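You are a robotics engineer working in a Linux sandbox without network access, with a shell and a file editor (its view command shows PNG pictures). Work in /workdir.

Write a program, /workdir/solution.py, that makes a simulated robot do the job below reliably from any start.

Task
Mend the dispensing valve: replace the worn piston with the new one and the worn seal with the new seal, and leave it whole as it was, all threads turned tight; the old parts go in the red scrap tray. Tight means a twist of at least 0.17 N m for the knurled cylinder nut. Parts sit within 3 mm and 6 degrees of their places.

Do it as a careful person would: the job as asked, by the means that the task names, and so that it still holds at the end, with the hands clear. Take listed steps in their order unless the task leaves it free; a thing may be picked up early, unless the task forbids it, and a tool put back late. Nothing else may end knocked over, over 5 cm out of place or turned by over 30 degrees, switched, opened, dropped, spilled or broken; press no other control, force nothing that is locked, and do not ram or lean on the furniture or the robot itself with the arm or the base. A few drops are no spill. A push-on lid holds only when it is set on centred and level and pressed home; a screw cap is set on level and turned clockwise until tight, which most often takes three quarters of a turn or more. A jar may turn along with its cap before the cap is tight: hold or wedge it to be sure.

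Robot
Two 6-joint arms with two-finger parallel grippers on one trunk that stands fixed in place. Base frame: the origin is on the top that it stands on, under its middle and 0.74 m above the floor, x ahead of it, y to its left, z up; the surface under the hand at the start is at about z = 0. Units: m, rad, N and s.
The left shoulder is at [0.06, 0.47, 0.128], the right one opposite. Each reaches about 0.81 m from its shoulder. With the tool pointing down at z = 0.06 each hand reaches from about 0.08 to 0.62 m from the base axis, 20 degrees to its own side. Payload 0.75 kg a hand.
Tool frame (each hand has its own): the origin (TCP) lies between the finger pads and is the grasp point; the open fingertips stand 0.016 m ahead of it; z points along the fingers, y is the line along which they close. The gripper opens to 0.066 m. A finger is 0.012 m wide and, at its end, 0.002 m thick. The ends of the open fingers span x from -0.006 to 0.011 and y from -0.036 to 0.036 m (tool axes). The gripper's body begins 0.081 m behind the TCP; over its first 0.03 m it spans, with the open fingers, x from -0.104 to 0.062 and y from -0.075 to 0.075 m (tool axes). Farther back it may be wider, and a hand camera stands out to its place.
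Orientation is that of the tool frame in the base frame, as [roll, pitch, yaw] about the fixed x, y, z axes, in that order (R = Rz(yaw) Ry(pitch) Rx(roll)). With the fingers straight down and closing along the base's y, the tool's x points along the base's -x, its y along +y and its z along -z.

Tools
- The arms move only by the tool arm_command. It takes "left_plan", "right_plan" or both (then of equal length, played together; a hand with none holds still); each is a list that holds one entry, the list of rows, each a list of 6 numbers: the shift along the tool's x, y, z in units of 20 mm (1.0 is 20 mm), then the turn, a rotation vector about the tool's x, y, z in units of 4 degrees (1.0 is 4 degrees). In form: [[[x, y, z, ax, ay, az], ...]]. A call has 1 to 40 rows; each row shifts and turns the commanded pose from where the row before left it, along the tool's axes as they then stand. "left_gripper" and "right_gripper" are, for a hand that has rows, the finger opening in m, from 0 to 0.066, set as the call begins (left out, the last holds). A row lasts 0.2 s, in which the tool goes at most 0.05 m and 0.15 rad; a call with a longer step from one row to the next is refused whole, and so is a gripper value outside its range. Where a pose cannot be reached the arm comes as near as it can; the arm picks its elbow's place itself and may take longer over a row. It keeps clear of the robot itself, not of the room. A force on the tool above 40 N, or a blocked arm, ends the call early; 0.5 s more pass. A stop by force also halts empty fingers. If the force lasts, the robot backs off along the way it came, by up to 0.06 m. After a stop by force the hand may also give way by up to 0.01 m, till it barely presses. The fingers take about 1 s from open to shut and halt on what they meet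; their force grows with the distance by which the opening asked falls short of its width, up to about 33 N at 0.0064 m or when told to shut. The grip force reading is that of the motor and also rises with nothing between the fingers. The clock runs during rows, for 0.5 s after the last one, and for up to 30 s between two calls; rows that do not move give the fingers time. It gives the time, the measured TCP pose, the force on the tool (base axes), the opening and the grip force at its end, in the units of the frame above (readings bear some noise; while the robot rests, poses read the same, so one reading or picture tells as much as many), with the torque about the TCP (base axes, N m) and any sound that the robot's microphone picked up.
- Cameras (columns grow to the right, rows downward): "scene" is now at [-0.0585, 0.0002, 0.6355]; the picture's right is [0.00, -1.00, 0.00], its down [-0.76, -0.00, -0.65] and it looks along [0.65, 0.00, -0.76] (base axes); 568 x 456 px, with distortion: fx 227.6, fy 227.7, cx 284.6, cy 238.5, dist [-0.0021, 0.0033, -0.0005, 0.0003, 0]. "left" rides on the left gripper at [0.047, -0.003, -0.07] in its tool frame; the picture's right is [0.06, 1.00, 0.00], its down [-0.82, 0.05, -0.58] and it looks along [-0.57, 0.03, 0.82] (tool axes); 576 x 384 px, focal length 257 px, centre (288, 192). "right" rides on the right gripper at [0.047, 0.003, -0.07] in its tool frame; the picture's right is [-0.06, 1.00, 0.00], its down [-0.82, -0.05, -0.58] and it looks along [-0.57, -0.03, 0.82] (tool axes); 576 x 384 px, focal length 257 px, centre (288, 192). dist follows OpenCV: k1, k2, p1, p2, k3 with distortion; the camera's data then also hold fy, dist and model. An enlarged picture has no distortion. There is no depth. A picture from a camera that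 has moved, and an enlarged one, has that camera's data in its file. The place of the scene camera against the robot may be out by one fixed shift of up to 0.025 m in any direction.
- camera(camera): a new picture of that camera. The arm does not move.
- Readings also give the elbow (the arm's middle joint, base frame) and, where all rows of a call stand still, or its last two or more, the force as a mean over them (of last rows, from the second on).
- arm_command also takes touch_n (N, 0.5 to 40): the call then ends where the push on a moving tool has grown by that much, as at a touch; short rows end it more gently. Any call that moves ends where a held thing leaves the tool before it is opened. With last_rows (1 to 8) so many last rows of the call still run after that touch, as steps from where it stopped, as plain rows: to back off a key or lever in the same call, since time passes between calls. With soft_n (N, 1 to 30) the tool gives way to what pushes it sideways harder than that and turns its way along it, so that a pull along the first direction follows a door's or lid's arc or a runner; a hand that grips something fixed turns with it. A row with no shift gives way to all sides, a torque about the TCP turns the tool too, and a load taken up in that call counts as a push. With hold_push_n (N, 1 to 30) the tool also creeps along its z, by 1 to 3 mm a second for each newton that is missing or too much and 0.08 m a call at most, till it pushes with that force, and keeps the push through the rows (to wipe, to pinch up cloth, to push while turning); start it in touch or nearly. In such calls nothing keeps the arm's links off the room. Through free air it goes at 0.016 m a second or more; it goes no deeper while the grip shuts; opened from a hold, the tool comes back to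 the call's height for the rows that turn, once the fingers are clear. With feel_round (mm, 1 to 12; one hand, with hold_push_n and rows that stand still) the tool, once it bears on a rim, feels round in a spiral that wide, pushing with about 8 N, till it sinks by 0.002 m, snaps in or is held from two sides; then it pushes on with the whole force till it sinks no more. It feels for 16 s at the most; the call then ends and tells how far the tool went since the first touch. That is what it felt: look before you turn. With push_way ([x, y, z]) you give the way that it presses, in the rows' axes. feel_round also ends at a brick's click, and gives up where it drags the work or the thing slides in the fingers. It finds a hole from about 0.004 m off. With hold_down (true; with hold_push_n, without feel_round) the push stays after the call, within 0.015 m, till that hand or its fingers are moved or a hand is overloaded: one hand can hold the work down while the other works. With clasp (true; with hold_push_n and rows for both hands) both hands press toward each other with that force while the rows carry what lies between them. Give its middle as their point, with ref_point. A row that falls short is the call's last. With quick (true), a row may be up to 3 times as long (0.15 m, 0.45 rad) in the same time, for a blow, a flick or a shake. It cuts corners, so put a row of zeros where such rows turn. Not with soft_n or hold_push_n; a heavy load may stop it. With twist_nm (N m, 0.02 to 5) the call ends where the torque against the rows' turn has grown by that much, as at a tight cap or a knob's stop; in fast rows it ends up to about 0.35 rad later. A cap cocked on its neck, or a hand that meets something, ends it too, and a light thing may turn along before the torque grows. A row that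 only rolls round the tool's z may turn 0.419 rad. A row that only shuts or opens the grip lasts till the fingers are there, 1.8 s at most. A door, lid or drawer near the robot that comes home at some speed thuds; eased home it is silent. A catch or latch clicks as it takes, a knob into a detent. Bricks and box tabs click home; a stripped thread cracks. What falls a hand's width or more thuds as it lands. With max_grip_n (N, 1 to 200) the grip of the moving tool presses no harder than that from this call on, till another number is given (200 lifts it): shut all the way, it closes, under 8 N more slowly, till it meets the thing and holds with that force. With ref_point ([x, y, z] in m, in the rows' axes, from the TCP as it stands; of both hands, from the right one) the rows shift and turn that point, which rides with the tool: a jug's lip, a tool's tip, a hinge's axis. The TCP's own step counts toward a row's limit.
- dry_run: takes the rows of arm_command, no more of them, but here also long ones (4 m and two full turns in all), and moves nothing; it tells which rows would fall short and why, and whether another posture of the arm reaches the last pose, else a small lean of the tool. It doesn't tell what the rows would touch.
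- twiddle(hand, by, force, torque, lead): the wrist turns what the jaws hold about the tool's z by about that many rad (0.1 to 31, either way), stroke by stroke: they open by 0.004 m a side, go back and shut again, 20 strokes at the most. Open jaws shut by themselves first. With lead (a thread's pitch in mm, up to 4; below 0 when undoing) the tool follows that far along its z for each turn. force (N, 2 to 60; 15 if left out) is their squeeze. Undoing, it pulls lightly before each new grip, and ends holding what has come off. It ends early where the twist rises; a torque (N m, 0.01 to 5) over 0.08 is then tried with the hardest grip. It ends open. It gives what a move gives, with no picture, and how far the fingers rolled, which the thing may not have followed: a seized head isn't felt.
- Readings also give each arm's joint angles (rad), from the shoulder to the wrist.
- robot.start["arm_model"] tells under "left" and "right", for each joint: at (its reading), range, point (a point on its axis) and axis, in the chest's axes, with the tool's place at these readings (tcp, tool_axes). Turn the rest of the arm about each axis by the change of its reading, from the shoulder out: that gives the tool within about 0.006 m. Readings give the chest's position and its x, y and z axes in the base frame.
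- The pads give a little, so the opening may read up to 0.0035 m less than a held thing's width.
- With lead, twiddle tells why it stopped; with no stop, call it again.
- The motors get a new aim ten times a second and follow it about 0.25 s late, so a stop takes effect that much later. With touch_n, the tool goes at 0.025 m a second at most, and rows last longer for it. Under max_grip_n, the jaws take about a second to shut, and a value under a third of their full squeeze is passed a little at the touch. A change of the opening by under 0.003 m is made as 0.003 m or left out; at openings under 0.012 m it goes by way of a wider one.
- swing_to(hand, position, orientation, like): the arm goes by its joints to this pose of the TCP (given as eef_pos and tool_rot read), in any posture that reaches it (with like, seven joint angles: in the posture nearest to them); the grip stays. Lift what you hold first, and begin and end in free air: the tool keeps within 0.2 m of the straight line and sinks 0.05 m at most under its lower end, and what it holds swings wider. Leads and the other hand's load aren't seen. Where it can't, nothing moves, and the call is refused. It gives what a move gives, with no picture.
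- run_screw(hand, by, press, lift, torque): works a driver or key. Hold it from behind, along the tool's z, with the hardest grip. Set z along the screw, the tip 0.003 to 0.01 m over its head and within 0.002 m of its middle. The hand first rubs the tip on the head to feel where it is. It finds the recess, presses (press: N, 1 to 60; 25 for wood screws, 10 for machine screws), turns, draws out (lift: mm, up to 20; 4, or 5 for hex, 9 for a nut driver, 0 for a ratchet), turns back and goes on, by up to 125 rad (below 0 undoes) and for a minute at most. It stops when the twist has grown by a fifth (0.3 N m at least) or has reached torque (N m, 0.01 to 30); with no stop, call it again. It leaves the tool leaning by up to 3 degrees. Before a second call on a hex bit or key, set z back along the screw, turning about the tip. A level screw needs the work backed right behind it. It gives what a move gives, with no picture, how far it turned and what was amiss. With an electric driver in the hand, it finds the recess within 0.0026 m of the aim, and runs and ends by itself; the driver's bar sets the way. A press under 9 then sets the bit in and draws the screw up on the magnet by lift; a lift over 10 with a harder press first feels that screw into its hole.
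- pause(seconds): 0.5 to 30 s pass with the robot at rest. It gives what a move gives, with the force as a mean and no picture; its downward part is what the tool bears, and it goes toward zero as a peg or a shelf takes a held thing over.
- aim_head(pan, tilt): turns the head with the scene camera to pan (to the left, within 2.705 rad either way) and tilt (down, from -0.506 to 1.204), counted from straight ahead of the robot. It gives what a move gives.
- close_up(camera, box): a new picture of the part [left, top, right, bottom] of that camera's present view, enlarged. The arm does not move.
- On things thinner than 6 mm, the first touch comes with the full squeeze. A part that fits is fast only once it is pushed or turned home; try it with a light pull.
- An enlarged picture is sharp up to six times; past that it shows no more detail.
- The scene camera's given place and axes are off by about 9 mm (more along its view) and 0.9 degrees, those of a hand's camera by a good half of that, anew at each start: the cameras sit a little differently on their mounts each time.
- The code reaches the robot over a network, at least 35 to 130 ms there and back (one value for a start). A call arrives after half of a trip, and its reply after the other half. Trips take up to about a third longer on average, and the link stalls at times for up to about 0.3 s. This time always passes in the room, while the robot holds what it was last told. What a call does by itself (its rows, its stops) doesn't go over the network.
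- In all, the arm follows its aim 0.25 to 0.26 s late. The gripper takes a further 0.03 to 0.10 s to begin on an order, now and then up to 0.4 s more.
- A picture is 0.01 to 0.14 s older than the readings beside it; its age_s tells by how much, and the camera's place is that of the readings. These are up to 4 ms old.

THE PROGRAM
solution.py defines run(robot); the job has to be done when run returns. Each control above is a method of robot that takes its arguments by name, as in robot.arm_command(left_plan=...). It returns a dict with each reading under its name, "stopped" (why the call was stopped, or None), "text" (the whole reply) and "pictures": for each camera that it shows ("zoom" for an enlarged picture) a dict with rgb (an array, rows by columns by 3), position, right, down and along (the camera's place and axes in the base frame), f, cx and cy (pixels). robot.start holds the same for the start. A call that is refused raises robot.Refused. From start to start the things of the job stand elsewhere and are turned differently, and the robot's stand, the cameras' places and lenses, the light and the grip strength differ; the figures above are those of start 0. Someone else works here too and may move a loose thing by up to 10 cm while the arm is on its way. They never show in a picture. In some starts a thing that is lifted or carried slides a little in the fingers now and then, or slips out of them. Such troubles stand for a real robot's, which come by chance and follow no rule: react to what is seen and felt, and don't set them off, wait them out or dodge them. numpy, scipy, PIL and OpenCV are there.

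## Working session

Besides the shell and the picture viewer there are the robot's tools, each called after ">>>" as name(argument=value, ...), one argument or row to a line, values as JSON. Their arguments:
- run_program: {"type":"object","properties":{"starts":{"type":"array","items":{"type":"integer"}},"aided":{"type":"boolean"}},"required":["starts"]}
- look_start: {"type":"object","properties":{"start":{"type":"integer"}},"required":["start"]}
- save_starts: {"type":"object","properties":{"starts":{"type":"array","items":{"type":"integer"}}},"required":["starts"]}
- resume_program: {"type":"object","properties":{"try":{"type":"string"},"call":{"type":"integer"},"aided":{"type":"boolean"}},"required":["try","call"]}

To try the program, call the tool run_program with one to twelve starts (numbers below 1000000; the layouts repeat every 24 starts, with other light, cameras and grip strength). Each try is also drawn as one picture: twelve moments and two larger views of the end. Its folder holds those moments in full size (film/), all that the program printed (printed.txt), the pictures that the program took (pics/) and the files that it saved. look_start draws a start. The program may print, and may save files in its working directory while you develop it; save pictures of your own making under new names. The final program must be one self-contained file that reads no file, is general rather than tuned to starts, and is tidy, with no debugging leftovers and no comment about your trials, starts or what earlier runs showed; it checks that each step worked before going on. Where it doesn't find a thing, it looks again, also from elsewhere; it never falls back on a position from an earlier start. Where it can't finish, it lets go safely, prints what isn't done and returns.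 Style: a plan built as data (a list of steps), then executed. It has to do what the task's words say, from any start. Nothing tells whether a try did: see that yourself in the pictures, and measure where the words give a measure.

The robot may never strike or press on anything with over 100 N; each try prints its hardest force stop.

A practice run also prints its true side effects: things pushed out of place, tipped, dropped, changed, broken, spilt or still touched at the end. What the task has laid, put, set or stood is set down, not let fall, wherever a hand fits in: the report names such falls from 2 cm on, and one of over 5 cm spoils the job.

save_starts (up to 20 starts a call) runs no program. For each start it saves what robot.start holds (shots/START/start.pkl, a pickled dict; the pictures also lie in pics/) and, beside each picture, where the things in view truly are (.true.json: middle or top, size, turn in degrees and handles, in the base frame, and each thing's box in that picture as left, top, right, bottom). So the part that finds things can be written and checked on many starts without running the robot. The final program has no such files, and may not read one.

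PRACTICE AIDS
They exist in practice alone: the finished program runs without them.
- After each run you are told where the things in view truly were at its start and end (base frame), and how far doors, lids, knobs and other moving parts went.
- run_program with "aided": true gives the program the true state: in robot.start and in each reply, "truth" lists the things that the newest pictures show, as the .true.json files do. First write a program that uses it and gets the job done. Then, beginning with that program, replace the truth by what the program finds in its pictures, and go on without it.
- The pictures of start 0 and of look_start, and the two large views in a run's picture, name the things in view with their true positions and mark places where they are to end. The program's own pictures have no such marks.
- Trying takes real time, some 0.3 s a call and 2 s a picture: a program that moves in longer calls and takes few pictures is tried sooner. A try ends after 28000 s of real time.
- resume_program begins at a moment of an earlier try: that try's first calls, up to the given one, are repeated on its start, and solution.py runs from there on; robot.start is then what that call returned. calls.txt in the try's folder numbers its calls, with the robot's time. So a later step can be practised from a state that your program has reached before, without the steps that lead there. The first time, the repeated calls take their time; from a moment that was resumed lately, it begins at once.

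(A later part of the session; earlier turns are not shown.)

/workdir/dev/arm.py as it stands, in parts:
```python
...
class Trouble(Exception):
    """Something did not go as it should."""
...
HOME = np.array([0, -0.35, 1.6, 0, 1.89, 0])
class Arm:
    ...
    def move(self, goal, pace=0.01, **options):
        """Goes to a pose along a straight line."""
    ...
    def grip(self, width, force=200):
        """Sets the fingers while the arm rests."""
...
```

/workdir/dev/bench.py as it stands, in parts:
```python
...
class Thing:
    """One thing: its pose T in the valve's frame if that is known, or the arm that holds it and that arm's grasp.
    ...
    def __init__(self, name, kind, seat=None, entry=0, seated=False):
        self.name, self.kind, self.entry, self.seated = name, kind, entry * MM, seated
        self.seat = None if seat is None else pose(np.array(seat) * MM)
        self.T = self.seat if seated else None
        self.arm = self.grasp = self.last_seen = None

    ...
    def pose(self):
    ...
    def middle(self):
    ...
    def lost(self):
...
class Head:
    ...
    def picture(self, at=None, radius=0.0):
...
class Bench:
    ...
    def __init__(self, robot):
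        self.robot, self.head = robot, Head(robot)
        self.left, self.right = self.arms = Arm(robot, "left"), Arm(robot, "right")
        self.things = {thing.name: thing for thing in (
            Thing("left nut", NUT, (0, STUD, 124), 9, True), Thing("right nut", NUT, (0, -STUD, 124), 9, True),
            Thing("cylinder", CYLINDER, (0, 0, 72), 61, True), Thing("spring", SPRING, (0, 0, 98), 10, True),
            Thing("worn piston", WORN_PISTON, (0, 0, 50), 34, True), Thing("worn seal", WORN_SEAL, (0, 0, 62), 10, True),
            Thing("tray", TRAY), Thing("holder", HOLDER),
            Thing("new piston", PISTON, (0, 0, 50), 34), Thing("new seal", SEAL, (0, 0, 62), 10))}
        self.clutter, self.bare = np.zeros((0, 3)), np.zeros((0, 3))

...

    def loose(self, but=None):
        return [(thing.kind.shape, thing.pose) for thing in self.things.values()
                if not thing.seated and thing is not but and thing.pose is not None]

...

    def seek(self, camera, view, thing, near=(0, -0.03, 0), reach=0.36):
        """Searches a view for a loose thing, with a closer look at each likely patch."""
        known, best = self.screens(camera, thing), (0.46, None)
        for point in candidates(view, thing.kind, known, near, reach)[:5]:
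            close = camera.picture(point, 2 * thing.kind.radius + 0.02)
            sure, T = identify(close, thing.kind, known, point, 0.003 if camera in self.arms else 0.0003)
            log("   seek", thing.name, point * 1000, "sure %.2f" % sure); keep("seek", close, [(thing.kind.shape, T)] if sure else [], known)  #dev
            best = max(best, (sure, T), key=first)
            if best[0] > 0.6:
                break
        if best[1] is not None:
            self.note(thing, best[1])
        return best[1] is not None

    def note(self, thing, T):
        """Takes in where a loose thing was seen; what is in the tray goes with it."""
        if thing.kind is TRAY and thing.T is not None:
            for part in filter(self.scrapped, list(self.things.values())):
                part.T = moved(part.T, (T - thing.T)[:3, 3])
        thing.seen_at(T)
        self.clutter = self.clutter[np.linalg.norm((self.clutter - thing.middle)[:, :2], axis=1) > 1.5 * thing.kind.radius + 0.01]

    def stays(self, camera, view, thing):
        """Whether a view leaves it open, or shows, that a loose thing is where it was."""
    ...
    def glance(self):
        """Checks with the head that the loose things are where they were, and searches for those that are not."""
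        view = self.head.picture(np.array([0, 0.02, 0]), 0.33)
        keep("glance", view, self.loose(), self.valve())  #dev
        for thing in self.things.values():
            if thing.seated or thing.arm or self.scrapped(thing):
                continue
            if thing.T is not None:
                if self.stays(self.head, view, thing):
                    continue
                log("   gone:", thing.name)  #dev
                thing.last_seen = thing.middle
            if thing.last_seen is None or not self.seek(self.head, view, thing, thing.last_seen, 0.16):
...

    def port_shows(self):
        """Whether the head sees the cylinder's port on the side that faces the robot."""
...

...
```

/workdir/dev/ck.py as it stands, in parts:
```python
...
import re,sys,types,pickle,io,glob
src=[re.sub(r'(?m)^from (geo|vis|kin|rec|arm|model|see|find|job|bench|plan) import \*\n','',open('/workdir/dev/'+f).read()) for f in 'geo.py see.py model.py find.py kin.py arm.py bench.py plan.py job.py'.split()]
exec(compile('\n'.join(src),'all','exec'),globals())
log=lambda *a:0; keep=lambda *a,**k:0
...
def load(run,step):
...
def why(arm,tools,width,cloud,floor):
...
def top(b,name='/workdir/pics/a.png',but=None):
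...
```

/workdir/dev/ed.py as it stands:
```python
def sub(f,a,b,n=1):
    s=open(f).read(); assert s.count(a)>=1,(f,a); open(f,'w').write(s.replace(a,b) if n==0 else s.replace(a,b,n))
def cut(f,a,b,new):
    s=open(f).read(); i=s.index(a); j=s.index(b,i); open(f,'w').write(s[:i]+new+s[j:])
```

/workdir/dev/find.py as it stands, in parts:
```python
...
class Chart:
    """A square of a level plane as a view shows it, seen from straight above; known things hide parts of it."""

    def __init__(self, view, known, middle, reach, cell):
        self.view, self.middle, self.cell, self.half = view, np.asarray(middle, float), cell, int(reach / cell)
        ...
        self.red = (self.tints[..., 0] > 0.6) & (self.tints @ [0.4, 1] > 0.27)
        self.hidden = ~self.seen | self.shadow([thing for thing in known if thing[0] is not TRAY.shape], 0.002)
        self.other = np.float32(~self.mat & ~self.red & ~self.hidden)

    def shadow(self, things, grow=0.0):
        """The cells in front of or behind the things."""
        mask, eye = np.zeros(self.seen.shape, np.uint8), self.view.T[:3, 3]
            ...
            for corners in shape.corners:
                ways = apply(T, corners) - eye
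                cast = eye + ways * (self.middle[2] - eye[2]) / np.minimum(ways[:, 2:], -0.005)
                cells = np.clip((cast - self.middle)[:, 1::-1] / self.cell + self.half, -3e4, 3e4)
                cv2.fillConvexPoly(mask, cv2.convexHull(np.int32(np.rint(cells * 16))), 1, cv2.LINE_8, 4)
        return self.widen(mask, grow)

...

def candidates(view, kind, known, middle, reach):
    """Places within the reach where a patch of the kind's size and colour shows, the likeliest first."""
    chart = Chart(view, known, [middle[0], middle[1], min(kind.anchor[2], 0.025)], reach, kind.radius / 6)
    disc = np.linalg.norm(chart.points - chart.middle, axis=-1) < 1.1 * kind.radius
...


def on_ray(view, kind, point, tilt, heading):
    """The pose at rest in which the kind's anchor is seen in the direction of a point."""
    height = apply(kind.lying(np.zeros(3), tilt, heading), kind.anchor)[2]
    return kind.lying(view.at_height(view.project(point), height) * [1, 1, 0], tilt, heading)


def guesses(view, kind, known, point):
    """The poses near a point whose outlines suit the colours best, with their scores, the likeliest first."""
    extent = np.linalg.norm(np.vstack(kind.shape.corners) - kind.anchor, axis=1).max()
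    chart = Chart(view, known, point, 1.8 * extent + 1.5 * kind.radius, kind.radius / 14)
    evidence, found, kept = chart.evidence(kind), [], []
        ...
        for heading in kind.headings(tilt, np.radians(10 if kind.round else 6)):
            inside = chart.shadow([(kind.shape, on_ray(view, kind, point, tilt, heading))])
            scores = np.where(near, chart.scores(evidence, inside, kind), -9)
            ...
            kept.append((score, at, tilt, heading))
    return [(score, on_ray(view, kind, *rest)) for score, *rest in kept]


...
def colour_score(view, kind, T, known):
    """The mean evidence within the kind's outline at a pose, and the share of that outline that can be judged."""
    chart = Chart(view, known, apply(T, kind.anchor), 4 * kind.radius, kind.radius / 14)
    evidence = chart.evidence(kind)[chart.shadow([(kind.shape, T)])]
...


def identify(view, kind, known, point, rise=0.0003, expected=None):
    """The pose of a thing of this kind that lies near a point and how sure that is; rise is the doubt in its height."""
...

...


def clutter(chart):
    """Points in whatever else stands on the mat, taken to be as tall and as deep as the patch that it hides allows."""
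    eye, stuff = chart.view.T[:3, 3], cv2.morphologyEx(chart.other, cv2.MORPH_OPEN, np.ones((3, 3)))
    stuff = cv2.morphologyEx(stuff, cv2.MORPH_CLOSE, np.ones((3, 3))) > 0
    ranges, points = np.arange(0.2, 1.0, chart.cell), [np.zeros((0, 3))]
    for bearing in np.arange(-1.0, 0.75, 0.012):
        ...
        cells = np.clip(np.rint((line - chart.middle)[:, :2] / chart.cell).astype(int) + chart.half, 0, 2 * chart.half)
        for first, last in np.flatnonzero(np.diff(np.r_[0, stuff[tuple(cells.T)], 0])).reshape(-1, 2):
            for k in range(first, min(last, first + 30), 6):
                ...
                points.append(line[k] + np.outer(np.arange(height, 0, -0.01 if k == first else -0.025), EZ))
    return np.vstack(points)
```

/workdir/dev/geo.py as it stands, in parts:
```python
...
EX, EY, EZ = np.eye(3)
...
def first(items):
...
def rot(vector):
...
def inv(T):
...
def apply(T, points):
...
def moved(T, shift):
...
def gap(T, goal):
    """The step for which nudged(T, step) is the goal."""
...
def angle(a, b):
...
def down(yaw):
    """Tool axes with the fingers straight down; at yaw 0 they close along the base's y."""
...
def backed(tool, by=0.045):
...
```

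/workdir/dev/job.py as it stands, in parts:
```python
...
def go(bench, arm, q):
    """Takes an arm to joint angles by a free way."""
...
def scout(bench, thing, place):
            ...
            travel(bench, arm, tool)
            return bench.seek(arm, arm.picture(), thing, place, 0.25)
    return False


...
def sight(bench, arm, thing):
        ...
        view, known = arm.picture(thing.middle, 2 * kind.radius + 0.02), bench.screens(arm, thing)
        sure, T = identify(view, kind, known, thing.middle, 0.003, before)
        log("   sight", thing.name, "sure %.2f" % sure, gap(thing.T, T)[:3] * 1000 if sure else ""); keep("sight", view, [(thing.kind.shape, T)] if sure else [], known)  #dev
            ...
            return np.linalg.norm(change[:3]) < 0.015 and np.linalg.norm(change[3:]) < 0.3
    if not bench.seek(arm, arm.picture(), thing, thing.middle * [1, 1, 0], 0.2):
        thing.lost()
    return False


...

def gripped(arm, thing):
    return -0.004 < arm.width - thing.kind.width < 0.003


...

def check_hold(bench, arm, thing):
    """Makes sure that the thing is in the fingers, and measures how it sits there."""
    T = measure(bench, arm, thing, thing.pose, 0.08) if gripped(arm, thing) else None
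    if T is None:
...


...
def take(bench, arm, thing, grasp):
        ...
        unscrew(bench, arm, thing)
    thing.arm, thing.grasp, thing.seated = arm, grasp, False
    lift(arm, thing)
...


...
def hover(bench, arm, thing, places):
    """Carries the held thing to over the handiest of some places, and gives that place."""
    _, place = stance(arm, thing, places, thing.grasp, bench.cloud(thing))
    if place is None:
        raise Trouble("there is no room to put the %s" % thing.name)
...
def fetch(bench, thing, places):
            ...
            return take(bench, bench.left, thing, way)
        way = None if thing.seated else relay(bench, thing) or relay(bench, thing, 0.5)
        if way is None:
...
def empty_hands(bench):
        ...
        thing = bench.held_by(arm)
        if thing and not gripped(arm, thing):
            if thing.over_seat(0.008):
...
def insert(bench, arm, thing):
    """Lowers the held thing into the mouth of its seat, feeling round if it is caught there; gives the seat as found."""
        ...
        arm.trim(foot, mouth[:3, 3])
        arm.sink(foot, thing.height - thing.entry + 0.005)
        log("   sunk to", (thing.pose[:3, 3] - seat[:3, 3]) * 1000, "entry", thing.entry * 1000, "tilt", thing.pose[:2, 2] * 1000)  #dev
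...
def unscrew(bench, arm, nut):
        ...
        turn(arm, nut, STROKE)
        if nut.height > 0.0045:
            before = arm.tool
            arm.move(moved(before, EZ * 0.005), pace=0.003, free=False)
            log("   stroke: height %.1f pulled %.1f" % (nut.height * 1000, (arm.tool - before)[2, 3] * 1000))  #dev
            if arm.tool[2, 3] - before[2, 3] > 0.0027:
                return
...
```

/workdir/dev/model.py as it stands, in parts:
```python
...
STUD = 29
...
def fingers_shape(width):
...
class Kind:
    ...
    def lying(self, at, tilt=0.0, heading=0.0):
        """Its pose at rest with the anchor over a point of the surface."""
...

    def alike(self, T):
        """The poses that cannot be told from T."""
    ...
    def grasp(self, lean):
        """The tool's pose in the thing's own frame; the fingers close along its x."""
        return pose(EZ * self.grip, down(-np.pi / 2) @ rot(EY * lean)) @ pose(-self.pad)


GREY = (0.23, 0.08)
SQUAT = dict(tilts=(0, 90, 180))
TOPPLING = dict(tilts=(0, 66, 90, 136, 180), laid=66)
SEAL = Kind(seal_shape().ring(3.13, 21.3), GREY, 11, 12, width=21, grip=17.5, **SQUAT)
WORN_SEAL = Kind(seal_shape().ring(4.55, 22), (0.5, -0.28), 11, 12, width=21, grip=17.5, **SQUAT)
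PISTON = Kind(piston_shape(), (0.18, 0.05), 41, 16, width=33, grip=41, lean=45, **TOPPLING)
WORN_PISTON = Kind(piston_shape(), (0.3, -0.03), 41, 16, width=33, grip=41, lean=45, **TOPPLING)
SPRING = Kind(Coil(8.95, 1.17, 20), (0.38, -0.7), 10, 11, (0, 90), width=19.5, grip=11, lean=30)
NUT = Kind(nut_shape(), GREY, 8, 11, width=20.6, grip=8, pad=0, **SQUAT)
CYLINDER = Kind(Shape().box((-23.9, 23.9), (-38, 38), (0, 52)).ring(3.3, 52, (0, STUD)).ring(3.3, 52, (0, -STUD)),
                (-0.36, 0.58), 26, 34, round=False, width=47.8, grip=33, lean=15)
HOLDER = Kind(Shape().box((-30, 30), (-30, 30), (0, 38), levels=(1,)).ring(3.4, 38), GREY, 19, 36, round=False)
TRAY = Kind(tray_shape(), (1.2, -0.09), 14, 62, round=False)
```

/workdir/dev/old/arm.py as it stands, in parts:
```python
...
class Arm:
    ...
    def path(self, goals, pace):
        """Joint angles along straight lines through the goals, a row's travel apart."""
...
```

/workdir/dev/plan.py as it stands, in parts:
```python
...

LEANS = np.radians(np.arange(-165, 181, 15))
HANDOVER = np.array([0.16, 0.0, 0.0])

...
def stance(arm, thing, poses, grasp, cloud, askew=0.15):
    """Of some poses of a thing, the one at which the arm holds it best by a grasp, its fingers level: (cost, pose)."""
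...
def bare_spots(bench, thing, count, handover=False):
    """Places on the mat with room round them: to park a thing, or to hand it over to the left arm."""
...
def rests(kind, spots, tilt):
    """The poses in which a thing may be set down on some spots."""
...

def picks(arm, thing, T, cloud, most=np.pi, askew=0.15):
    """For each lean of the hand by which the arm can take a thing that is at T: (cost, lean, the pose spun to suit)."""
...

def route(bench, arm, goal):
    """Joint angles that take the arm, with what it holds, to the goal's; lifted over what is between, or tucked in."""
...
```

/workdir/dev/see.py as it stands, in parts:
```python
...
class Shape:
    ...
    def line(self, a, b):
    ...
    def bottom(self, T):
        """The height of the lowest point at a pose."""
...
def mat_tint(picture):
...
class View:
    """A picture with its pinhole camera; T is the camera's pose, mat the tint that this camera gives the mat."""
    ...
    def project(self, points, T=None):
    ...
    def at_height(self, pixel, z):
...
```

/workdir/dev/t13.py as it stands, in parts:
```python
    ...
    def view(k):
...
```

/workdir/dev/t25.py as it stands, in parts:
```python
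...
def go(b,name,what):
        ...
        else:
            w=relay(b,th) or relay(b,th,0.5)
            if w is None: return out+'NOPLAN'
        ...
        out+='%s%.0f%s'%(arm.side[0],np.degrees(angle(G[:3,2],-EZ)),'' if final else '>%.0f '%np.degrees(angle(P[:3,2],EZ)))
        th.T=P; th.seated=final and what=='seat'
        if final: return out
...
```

View /workdir/pics/a.png

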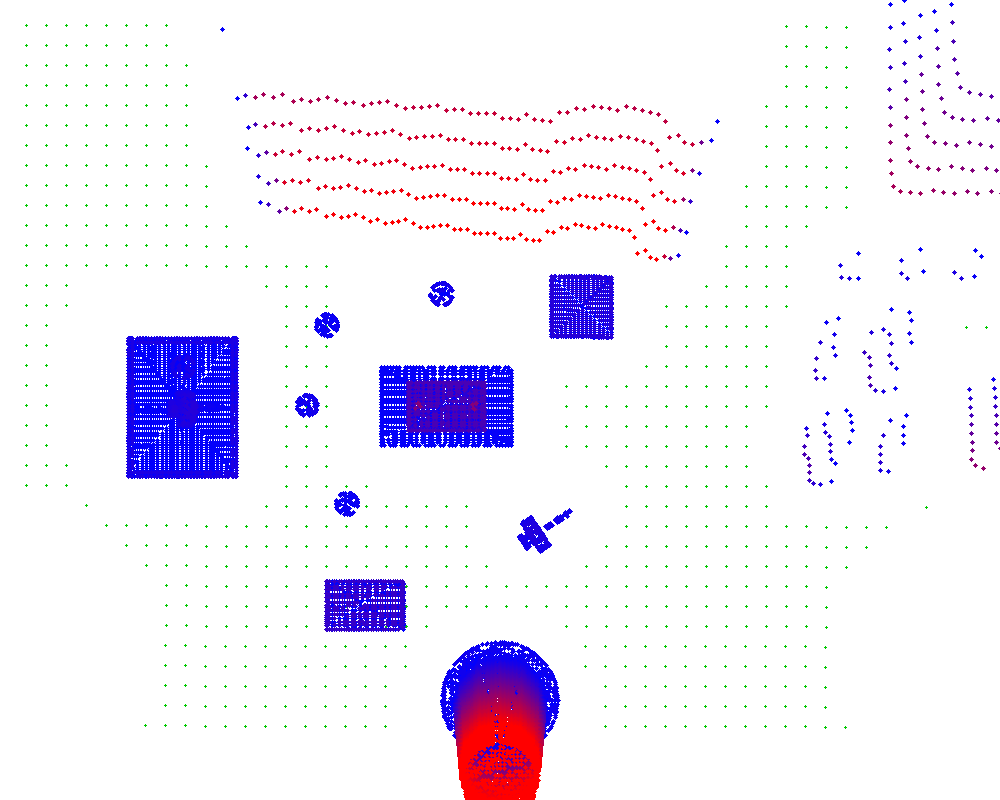

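```bash
cd /workdir/dev; cat > /tmp/q.py <<'E'
import sys,json; sys.path.insert(0,'/workdir/dev')
from ck import *
out=[]
for s in range(24):
    st=pickle.load(open(f'../shots/{s}/start.pkl','rb')); T={}
    for c in ('right','left','scene'):
        for t in json.load(open(f'../shots/{s}/pics/000_{c}.true.json'))['things']: T[t['name']]=t
    if 'valve leaflet' not in T: continue
    t=T['valve leaflet']; v=View(st['pictures']['scene'],mat=mat_tint(st['pictures']['scene']))
    ch=Chart(v,[],(0.5,0,0),0.9,0.003); j=int(round((t['centre'][1])/0.003))+ch.half
    eye=v.T[:3,3]; xs=ch.points[:,j,0]; mat=ch.mat[:,j]; lum=ch.rgb[:,j].mean(1)
    k=np.flatnonzero(mat&(xs<t['centre'][0]))[-1]
    out.append('%d c%s s%s yaw%.0f front %.3f'%(s,t['centre'][:2],t['size'],t['yaw'],xs[k]-t['centre'][0]))
print('\n'.join(out[:10]))
E
python3 /tmp/q.py; cd /workdir; python3 mont.py pics/a.png 2 1 shots/6/pics/000_{scene,right,left}.png shots/3/pics/000_right.png
```

```text
0 c[0.616, 0.097] s[0.42, 0.193, 0.265] yaw-90 front -0.095
1 c[0.606, 0.123] s[0.42, 0.193, 0.265] yaw-91 front -0.070
2 c[0.563, 0.234] s[0.42, 0.193, 0.265] yaw-89 front -0.093
3 c[0.576, -0.014] s[0.42, 0.193, 0.265] yaw-93 front -0.067
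4 c[0.599, 0.104] s[0.42, 0.193, 0.265] yaw-93 front -0.087
5 c[0.55, 0.152] s[0.42, 0.193, 0.265] yaw-90 front -0.077
6 c[0.566, 0.016] s[0.42, 0.193, 0.265] yaw-97 front -0.087
7 c[0.606, 0.126] s[0.42, 0.193, 0.265] yaw-93 front -0.088
8 c[0.53, 0.159] s[0.42, 0.193, 0.265] yaw-80 front -0.078
10 c[0.594, 0.06] s[0.42, 0.193, 0.265] yaw-94 front -0.079
```

View /workdir/pics/a.png

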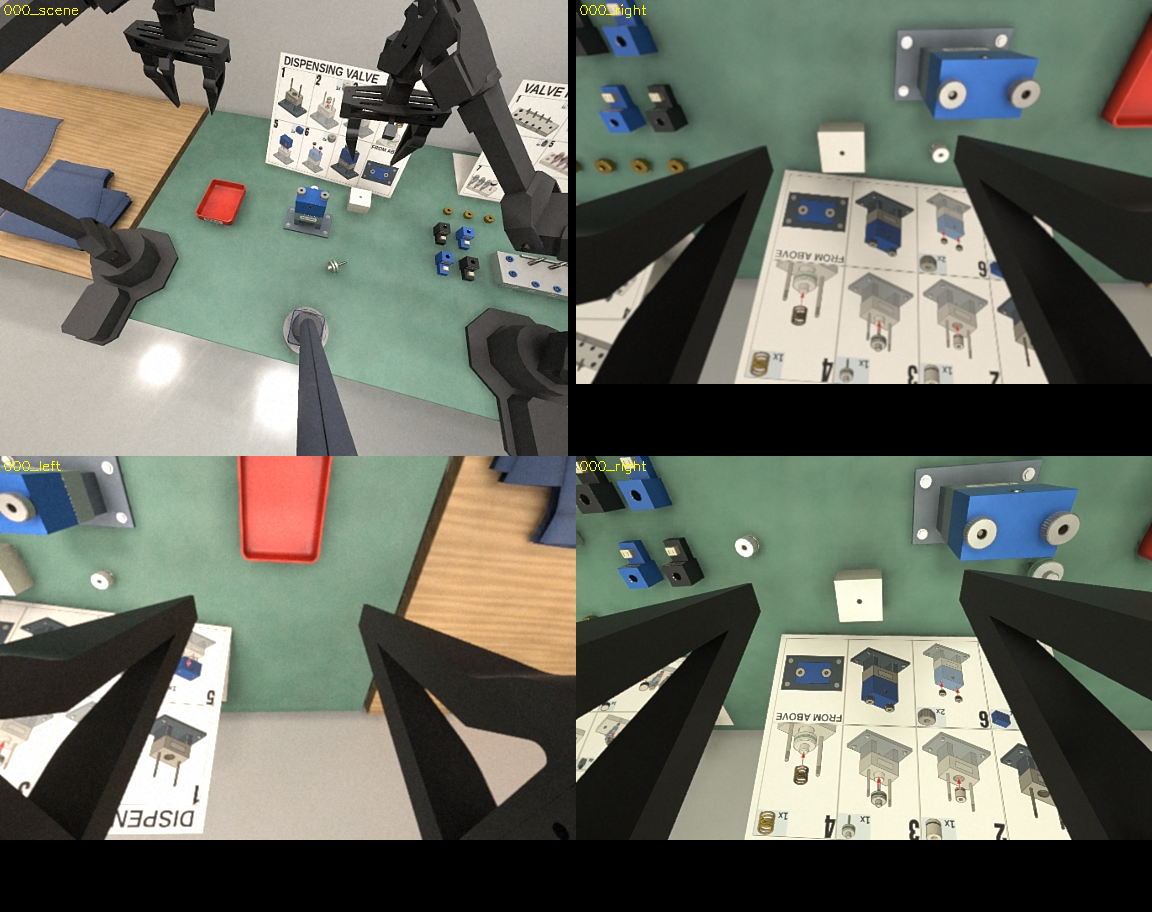

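```bash
cd /workdir/dev; cat > /tmp/q.py <<'E'
import sys,json; sys.path.insert(0,'/workdir/dev')
from ck import *
np.set_printoptions(precision=3)
st=pickle.load(open('../shots/6/start.pkl','rb')); v=View(st['pictures']['scene'])
print(v.at_height([281,52],.265),v.at_height([266,162],0),v.at_height([397,197],0))
st=pickle.load(open('../shots/6/start.pkl','rb')); v=View(st['pictures']['left'])
print(v.at_height([203,834-456],.265),v.at_height([231,627-456],0))
E
python3 /tmp/q.py
```

```text
[0.679 0.22  0.265] [0.512 0.235 0.   ] [ 0.467 -0.221  0.   ]
[0.628 0.209 0.265] [0.488 0.206 0.   ]
```

```bash
cd /workdir/dev; cp -r /workdir/dev /workdir/dev_bak1 2>/dev/null; python3 - <<'E'
from ed import *
# clutter
cut('find.py','def clutter(chart):','    eye, stuff','''def clutter(chart):
    """Points on whatever else stands on the mat: as tall as the patch that it hides allows, and leaning back if tall."""
''')
sub('find.py','np.arange(0.2, 1.0, chart.cell)','np.arange(0.2, 1.3, chart.cell)')
cut('find.py','        for first, last in np.flatnonzero(np.diff','    return np.vstack(points)','''        for near, far in np.flatnonzero(np.diff(np.r_[0, stuff[tuple(cells.T)], 0])).reshape(-1, 2):
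            along = ranges[near:far][:30]
            heights = np.minimum(eye[2] * (1 - along / ranges[far - 1]), 0.035 + 2 * (along - along[0]))
            points.append(line[near:far][:30] + np.outer(heights, EZ))
            points.append(line[near] + np.outer(np.arange(0, heights[0], 0.01), EZ))
''')
# levels
sub('find.py','''    """A square of a level plane as a view shows it, seen from straight above; known things hide parts of it."""

    def __init__(self, view, known, middle, reach, cell):''','''    """A square of a level plane as a view shows it, seen from straight above.

    Known things hide parts of it, but what lies under the height of the floor is only a background.
    """

    def __init__(self, view, known, middle, reach, cell, floor=-1.0):''')
sub('find.py','''        self.hidden = ~self.seen | self.shadow([thing for thing in known if thing[0] is not TRAY.shape], 0.002)
        self.other = np.float32(~self.mat & ~self.red & ~self.hidden)

    def shadow(self, things, grow=0.0):
        """The cells in front of or behind the things."""''','''        known = [thing for thing in known if thing[0] is not TRAY.shape]
        self.hidden = ~self.seen | self.shadow(known, 0.002, floor + 0.008)
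        self.other = np.float32(~self.mat & ~self.red & ~self.hidden & ~self.shadow(known, 0.002))

    def shadow(self, things, grow=0.0, above=-1.0):
        """The cells in front of or behind those solids of the things that rise above some height."""''')
sub('find.py','''                ways = apply(T, corners) - eye
''','''                ways = apply(T, corners) - eye
                if ways[:, 2].max() + eye[2] < above:
                    continue
''')
sub('find.py','''def candidates(view, kind, known, middle, reach):
    """Places within the reach where a patch of the kind's size and colour shows, the likeliest first."""
    chart = Chart(view, known, [middle[0], middle[1], min(kind.anchor[2], 0.025)], reach, kind.radius / 6)''',
'''def candidates(view, kind, known, middle, reach, floor=0.0):
    """Places within the reach where a patch of the kind's size and colour shows, the likeliest first."""
    chart = Chart(view, known, [middle[0], middle[1], floor + min(kind.anchor[2], 0.025)], reach, kind.radius / 6, floor)''')
sub('find.py','''def on_ray(view, kind, point, tilt, heading):
    """The pose at rest in which the kind's anchor is seen in the direction of a point."""
    height = apply(kind.lying(np.zeros(3), tilt, heading), kind.anchor)[2]
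    return kind.lying(view.at_height(view.project(point), height) * [1, 1, 0], tilt, heading)''',
'''def on_ray(view, kind, floor, point, tilt, heading):
    """The pose at rest on a floor in which the kind's anchor is seen in the direction of a point."""
    height = apply(kind.lying(EZ * floor, tilt, heading), kind.anchor)[2]
    return kind.lying(np.r_[view.at_height(view.project(point), height)[:2], floor], tilt, heading)''')
sub('find.py','def guesses(view, kind, known, point):','def guesses(view, kind, known, point, floor=0.0):')
sub('find.py','1.5 * kind.radius, kind.radius / 14)','1.5 * kind.radius, kind.radius / 14, floor)')
sub('find.py','on_ray(view, kind, point, tilt, heading))])','on_ray(view, kind, floor, point, tilt, heading))])')
sub('find.py','on_ray(view, kind, *rest)','on_ray(view, kind, floor, *rest)')
sub('find.py','4 * kind.radius, kind.radius / 14)','4 * kind.radius, kind.radius / 14, kind.shape.bottom(T))')
sub('find.py','def identify(view, kind, known, point, rise=0.0003, expected=None):','def identify(view, kind, known, point, floor, rise, expected=None):')
sub('find.py','guesses(view, kind, known, point)\n    tried','guesses(view, kind, known, point, floor)\n    tried')
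sub('bench.py','def seek(self, camera, view, thing, near=(0, -0.03, 0), reach=0.36):\n        """Searches a view for a loose thing, with','def seek(self, camera, view, thing, near=(0, -0.03, 0), reach=0.36, floor=0.0):\n        """Searches a view for a loose thing that lies at the height of a floor, with')
sub('bench.py','known, near, reach)[:5]','known, near, reach, floor)[:5]')
sub('bench.py','known, point, 0.003 if camera','known, point, floor, 0.003 if camera')
sub('job.py','identify(view, kind, known, thing.middle, 0.003, before)','identify(view, kind, known, thing.middle, bench.floor_under(thing), 0.003, before)')
sub('bench.py','    def loose(self','''    def ledge(self):
        """The height of the valve's top face, on which a fallen thing may come to rest."""
        return 0.124 if self.things["cylinder"].seated else 0.072

    def floor_under(self, thing):
        """The height of what a loose thing lies on: the mat, the valve's plate or its top."""
        x, y, z = np.abs(thing.middle)
        return self.ledge() if z > 0.07 else 0.0065 if x < 0.039 and y < 0.065 else 0.0

    def loose(self''')
E
grep -n "def locate" -A14 job.py; grep -n "identify\|candidates(" t24.py
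```

```text
56:def locate(bench, thing):
57-    """Makes sure where a thing is: by the head, then with the arms out of its sight, then by the hands' cameras."""
58-    bench.glance()
59-    if thing.T is None:
60-        withdraw(bench, *bench.arms)
61-        bench.glance()
62-        bench.chart()
63-    places = [thing.last_seen, *np.array([[0.1, 0, 0], [0.05, -0.15, 0], [0.05, 0.2, 0], [-0.15, 0.1, 0], [-0.15, -0.15, 0]])]
64-    if thing.T is None and not any(scout(bench, thing, place) for place in places if place is not None):
65-        raise Trouble("the %s is nowhere to be seen" % thing.name)
66-
67-
68-def measure(bench, arm, thing, T, tilt=0.02, rises=(0,)):
69-    """Fits a thing, expected at T or some mm higher, in a close picture from a hand's camera; None if it is not there."""
70-    kind, best = thing.kind, (0.45, None)
1:"""regression of identify on saved seek views: python3 t24.py kindword runs..."""
22:    sure,T=identify(v,k,known,p,0.0003 if head else 0.003)
```

```bash
cd /workdir/dev; python3 - <<'E'
from ed import *
sub('t24.py','known,p,0.0003','known,p,0.0,0.0003')
cut('bench.py','            if thing.T is not None:\n                if self.stays(self.head','    def port_shows','''            if thing.T is None or not self.stays(self.head, view, thing):
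                if thing.T is not None: log("   gone:", thing.name)  #dev
                self.search(self.head, view, thing)

''')
sub('bench.py','    def note(self','''    def search(self, camera, view, thing):
        """Seeks a loose thing round where it was, on top of the valve, and all over the bench; tells whether it shows."""
        before = thing.last_seen if thing.T is None else thing.middle
        areas = [] if before is None else [(before, 0.16), (np.zeros(3), 0.04, self.ledge())][:1 + (thing.kind.radius < 0.02)]
        if not any(self.seek(camera, view, thing, *area) for area in areas + [((0, -0.03, 0), 0.42)]):
            thing.lost()
        return thing.T is not None

    def note(self''')
sub('bench.py','def seek(self, camera, view, thing, near=(0, -0.03, 0), reach=0.36, floor=0.0):','def seek(self, camera, view, thing, near, reach, floor=0.0):')
sub('bench.py','areas + [((0, -0.03, 0), 0.42)]','areas + [((0, -0.03, 0), 0.3 + 2.5 * thing.kind.radius + 0.03)]')
sub('job.py','''    if not bench.seek(arm, arm.picture(), thing, thing.middle * [1, 1, 0], 0.2):
        thing.lost()
    return False''','''    bench.search(arm, arm.picture(), thing)
    return False''')
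sub('job.py','return bench.seek(arm, arm.picture(), thing, place, 0.25)','return bench.search(arm, arm.picture(), thing)')
# nuts
sub('bench.py','(0, STUD, 124), 9, True), Thing("right nut", NUT, (0, -STUD, 124), 9, True)','(0, STUD, 124), 11, True), Thing("right nut", NUT, (0, -STUD, 124), 11, True)')
sub('job.py','thing.height - thing.entry + 0.005)','thing.height - thing.entry + 0.007)')
sub('job.py','if nut.height > 0.0045:','if nut.height > 0.0055:')
sub('job.py','moved(before, EZ * 0.005), pace=0.003','moved(before, EZ * 0.009), pace=0.003')
sub('job.py','before[2, 3] > 0.0027:','before[2, 3] > 0.0056:')
# planned grasp
sub('bench.py','self.arm = self.grasp = self.last_seen = None','self.arm = self.grasp = self.planned = self.last_seen = None')
sub('job.py','thing.arm, thing.grasp, thing.seated = arm, grasp, False','thing.arm, thing.grasp, thing.planned, thing.seated = arm, grasp, grasp, False')
sub('job.py','    _, place = stance(arm, thing, places, thing.grasp, bench.cloud(thing))\n','''    slid = np.any(np.abs(gap(thing.planned, thing.grasp)) > np.repeat([0.003, 0.08], 3))
    _, place = stance(arm, thing, places, thing.grasp if slid else thing.planned, bench.cloud(thing))
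''')
# grasps
sub('model.py','''        return pose(EZ * self.grip, down(-np.pi / 2) @ rot(EY * lean)) @ pose(-self.pad)
''','''        return pose(EZ * self.grip, down(-np.pi / 2) @ rot(EY * lean)) @ pose(-self.pad)

    def grasps(self, most=np.pi):
        """The grasps across its width that lean by so much at the most."""
        return [self.grasp(lean) for lean in np.radians(np.arange(-165, 181, 15)) if abs(lean) < most + 0.01]

    def end_grasps(self):
        """The grasps by its two ends, if it is short enough."""
        turns = [rot(EZ * flip) for flip in (0, np.pi) if self.height < 0.025]
        return [pose(EZ * self.height / 2, rot(EX * np.pi / 2) @ R) @ pose(-self.pad) for R in turns]

    def span(self, grasp):
        return self.height if abs(grasp[2, 1]) > 0.7 else self.width
''')
cut('plan.py','def picks(','def route(','''def picks(arm, thing, T, grasps, cloud, askew=0.15):
    """For each of some grasps by which the arm can take a thing that is at T: (cost, grasp, the pose spun to suit)."""
    found = [(grasp, stance(arm, thing, thing.kind.alike(T), grasp, cloud, askew)) for grasp in grasps]
    return sorted([(cost, grasp, T) for grasp, (cost, T) in found if cost < np.inf], key=first)


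def direct(bench, thing, places, on_valve):
    """The best grasp by which the left arm can take a thing to one of some places, or None."""
    arm, kind, cloud, best = bench.left, thing.kind, bench.cloud(thing), (np.inf, None)
    for cost, grasp, T in picks(arm, thing, thing.T, kind.grasps(kind.lean if on_valve else np.pi), cloud):
        if cost < best[0]:
            own = inv(thing.T) @ T @ grasp
            best = min(best, (cost + stance(arm, thing, places, grasp if kind.round else own, cloud)[0], own), key=first)
    return best[1]


def relay(bench, thing, anyhow=False):
    """A move by either arm to a place on the mat from which the thing is easier to fit: (arm, grasp, places), or None."""
    kind, cloud, tilt = thing.kind, bench.cloud(thing), angle(thing.T[:3, 2], EZ)
    grasps, askew = (kind.grasps() + kind.end_grasps(), 0.5) if anyhow else (kind.grasps(), 0.15)
    ways = [(cost + 0.2 * (arm is bench.right), arm, grasp, T) for arm in bench.arms if arm.calibrated
            for cost, grasp, T in picks(arm, thing, thing.T, grasps, cloud, askew)]
    tilts = [laid for laid in kind.tilts if kind.laid <= laid <= max(tilt + 0.1, kind.laid)]
    spots, best = bare_spots(bench, thing, 6, True), (np.inf, None)
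    for laid in tilts:
        least = 3 * max(laid - 0.8 - kind.lean, 0)
        for place in rests(kind, spots, laid):
            options = [(cost + stance(arm, thing, kind.alike(place), grasp, cloud)[0], arm, grasp, T)
                       for cost, arm, grasp, T in ways if cost + least < best[0]]
            cost, arm, grasp, T = min(options, key=first, default=(np.inf, None, None, None))
            if cost + least < best[0]:
                after = picks(bench.left, thing, place, kind.grasps(max(laid, kind.lean)), cloud)
                leans = [(more, angle(next_grasp[:3, 2], -EZ)) for more, next_grasp, _ in after]
                cost += min([more + lean ** 2 + 2 * (lean > kind.lean + 0.01) for more, lean in leans], default=np.inf)
                best = min(best, (cost, (arm, inv(thing.T) @ T @ grasp, kind.alike(place))), key=first)
    return best[1]


''')
sub('plan.py','LEANS = np.radians(np.arange(-165, 181, 15))\n','')
sub('job.py','relay(bench, thing, 0.5)','relay(bench, thing, anyhow=True)')
sub('t25.py','relay(b,th,0.5)','relay(b,th,True)')
cut('job.py','def gripped(','def check_hold(','''def gripped(arm, thing, grasp):
    return -0.004 < arm.width - thing.kind.span(grasp) < 0.003


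def close_on(arm, thing):
    arm.grip(0)
    if not gripped(arm, thing, inv(thing.T) @ arm.tool):
        raise Trouble("the fingers have missed the %s" % thing.name)


''')
sub('job.py','if gripped(arm, thing) else None','if gripped(arm, thing, thing.grasp) else None')
sub('job.py','if thing and not gripped(arm, thing):','if thing and not gripped(arm, thing, thing.grasp):')
E
grep -n "force=200\|max_grip_n" arm.py; cat > /tmp/q.py <<'E'
import sys,time; sys.path.insert(0,'/workdir/dev')
from ck import *
import t25
def rechart(b,run):
    V=pickle.load(open('/workdir/runs/%s/views.pkl'%run,'rb'))
    import json
    f=sorted(glob.glob('/workdir/runs/%s/pics/0*_scene.json'%run))[2]; d=json.load(open(f)); print(f)
    d['rgb']=cv2.imread(f[:-4]+'png')[:,:,::-1]; v=View(d,mat=b.head.mat); v.T=b.head.fix@v.T
    b.head.picture=lambda *a:v
    keep_=dict(b.things); b.chart()
for run,step,name in (('031_start54',10,'new seal'),('031_start48',14,'right nut')):
    b=load(run,step); b0=load(run,1); rechart(b0,run); b.clutter=b0.clutter; th=b.things[name]
    for t in b.things.values(): t.planned=None
    for k in ('direct','relay','stance','route','parking_places','tray_places','seat_places','Trouble'): setattr(t25,k,globals()[k])
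    if step==10: top(b); print(t25.go(b,name,'seat')); continue
    for h in np.arange(6)*np.pi/6:
        th.T,th.seated=NUT.lying(np.array([.208,.013,0]),np.pi/2,h),False
        for a in b.arms: a.q=HOME
        t0=time.time(); print(t25.go(b,name,'seat'),'t%.0f'%(time.time()-t0),end=' | ',flush=True)
E
python3 /tmp/q.py
```

```text
269:    def grip(self, width, force=200):
274:        self.play([self.q + self.band[:, 0]] * rows, max_grip_n=force, **{self.side + "_gripper": float(width)})
/workdir/runs/031_start54/pics/005_scene.json
l0
/workdir/runs/031_start48/pics/006_scene.json
l120>90 l90>90 l90>90 l90>90 l90>90 LOOP t58 | NOPLAN t0 | NOPLAN t0 | l90>90 l90>90 l90>90 l90>90 l90>90 LOOP t60 | NOPLAN t0 | NOPLAN t0 | 
```

```bash
cd /workdir/dev; python3 - <<'E'
from ed import *
sub('arm.py','def grip(self, width, force=200):','def grip(self, width):')
sub('arm.py','max_grip_n=force, ','')
sub('model.py','''    def alike(self, T):''','''    def landings(self, tilt):
        """The tilts at which it may be let go to be no farther from upright than now, each with the one it settles at."""
        rests = [rest for rest in self.tilts if self.laid <= rest <= max(tilt + 0.1, self.laid)]
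        overs = np.radians([0, 15, 30] if self.height < 0.025 else [0])
        return [(rest + over, rest) for rest in rests for over in overs[:2 if rest else 3] if not over or rest + over < tilt]

    def alike(self, T):''')
cut('plan.py','    tilts = [laid for laid in kind.tilts if','def route(','''    spots, best = bare_spots(bench, thing, 6, True), (np.inf, None)
    for loosed, laid in kind.landings(tilt):
        least = 3 * max(laid - 0.8 - kind.lean, 0) + loosed - laid
        for place in rests(kind, spots, loosed):
            options = [(cost + stance(arm, thing, kind.alike(place), grasp, cloud)[0], arm, grasp, T)
                       for cost, arm, grasp, T in ways if cost + least < best[0]]
            cost, arm, grasp, T = min(options, key=first, default=(np.inf, None, None, None))
            if cost + least < best[0]:
                settled = kind.lying(apply(place, kind.anchor) * [1, 1, 0], laid, np.arctan2(place[1, 2], place[0, 2]))
                cost += loosed - laid + max(next_cost(bench, thing, settled, cloud), least - loosed + laid)
                best = min(best, (cost, (arm, inv(thing.T) @ T @ grasp, kind.alike(place))), key=first)
    return best[1]


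''')
sub('plan.py','def relay(','''def next_cost(bench, thing, T, cloud):
    """What it will cost the left arm to take a thing from T and hold it upright; more if that needs a further move."""
    ways = picks(bench.left, thing, T, thing.kind.grasps(max(angle(T[:3, 2], EZ), thing.kind.lean)), cloud)
    leans = [(cost, angle(grasp[:3, 2], -EZ)) for cost, grasp, _ in ways]
    return min([cost + lean ** 2 + 2 * (lean > thing.kind.lean + 0.01) for cost, lean in leans], default=np.inf)


def relay(''')
sub('t25.py',"        th.T=P; th.seated=final","        tl=angle(P[:3,2],EZ); rest=max(t for t in th.kind.tilts if t<tl+.05)\n        if tl-rest>.05: P=th.kind.lying(apply(P,th.kind.anchor)*[1,1,0],rest,np.arctan2(P[1,2],P[0,2]))\n        th.T=P; th.seated=final")
E
cat > t28.py <<'E'
from ck import *
import t25,time,json
for k in ('direct','relay','stance','route','parking_places','tray_places','seat_places','Trouble'): setattr(t25,k,globals()[k])
def fresh(run,step):
    b=load(run,step); b0=load(run,1)
    f=sorted(glob.glob('/workdir/runs/%s/pics/0*_scene.json'%run))[2]; d=json.load(open(f))
    d['rgb']=cv2.imread(f[:-4]+'png')[:,:,::-1]; v=View(d,mat=b.head.mat); v.T=b.head.fix@v.T
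    b0.head.picture=lambda *a:v; b0.chart(); b.clutter=b0.clutter
    return b
def trial(b,name,at,tilt,h,what='seat'):
    th=b.things[name]; th.T,th.seated=th.kind.lying(np.r_[at,0],np.radians(tilt),h),False
    for a in b.arms: a.q=HOME
    t0=time.time(); print(t25.go(b,name,what),'t%.0f'%(time.time()-t0),end=' | ',flush=True); th.seated=False
E
cat > /tmp/q.py <<'E'
import sys; sys.path.insert(0,'/workdir/dev')
from t28 import *
b=fresh('031_start48',14); top(b); name='right nut'; th=b.things[name]
for tilt in (90,180): trial(b,name,(-.12,0),tilt,1)
th.T=NUT.lying(np.array([.208,.013,0]),np.pi/2,np.pi/3); c=b.cloud(th); print()
for g in NUT.end_grasps():
  for T in NUT.alike(th.T):
    tool=T@g; tips=fingers_shape(.035).bottom(tool)
    if tool[2,2]<-.6: print('%.1f'%(tips*1000),why(b.left,[tool,backed(tool),moved(tool,EZ*.035)],NUT.opening,c,tips-.0005).replace('np.float64',''))
E
python3 /tmp/q.py
```

```text
l105>90 l60>30 l0 t22 | NOPLAN t0 | 
0.9 slant 0.79 stretch 0.462 room [(2.6), (9.5), (6.3)] q [ 1.  1.  2. -1.  0.  1.] fore ((0.033), [False, False, False])
1.8 slant 0.52 stretch 0.509 room [(2.6), (20.2), (7.3)] q [ 1.  1.  1. -0.  1.  0.] fore ((0.07), [True, True, True])
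3.4 slant 0.26 stretch 0.561 room [(-7.3), (8.4), (2.8)] q [ 1.  1.  1. -0.  1.  0.] fore ((0.094), [True, True, True])
5.4 slant 0.00 stretch 0.617 room [(-16.5), (-13.4), (-16.0)] q None fore None
5.1 slant 0.26 stretch 0.678 room [(-23.5), (-18.5), (-18.8)] q None fore None
5.2 slant 0.52 stretch 0.734 room [(-48.8), (-49.0), (-37.6)] q None fore None
5.7 slant 0.79 stretch 0.781 room [(-30.6), (-24.2), (-40.3)] q None fore None
5.7 slant 0.79 stretch 0.462 room [(-3.9), (8.3), (3.0)] q [ 1.  1.  2. -1.  0. -2.] fore ((0.033), [False, False, False])
5.2 slant 0.52 stretch 0.509 room [(-0.9), (20.1), (1.3)] q [ 1.  1.  1. -0.  1. -3.] fore ((0.07), [True, True, True])
5.1 slant 0.26 stretch 0.561 room [(-3.0), (12.1), (1.8)] q [ 1.  1.  1. -0.  1. -3.] fore ((0.094), [True, True, True])
5.4 slant 0.00 stretch 0.617 room [(-15.9), (-4.4), (-5.6)] q None fore None
3.4 slant 0.26 stretch 0.678 room [(-23.5), (-18.5), (-19.3)] q None fore None
1.8 slant 0.52 stretch 0.734 room [(-48.8), (-49.0), (-37.6)] q None fore None
0.9 slant 0.79 stretch 0.781 room [(-30.6), (-24.2), (-40.3)] q None fore None
```

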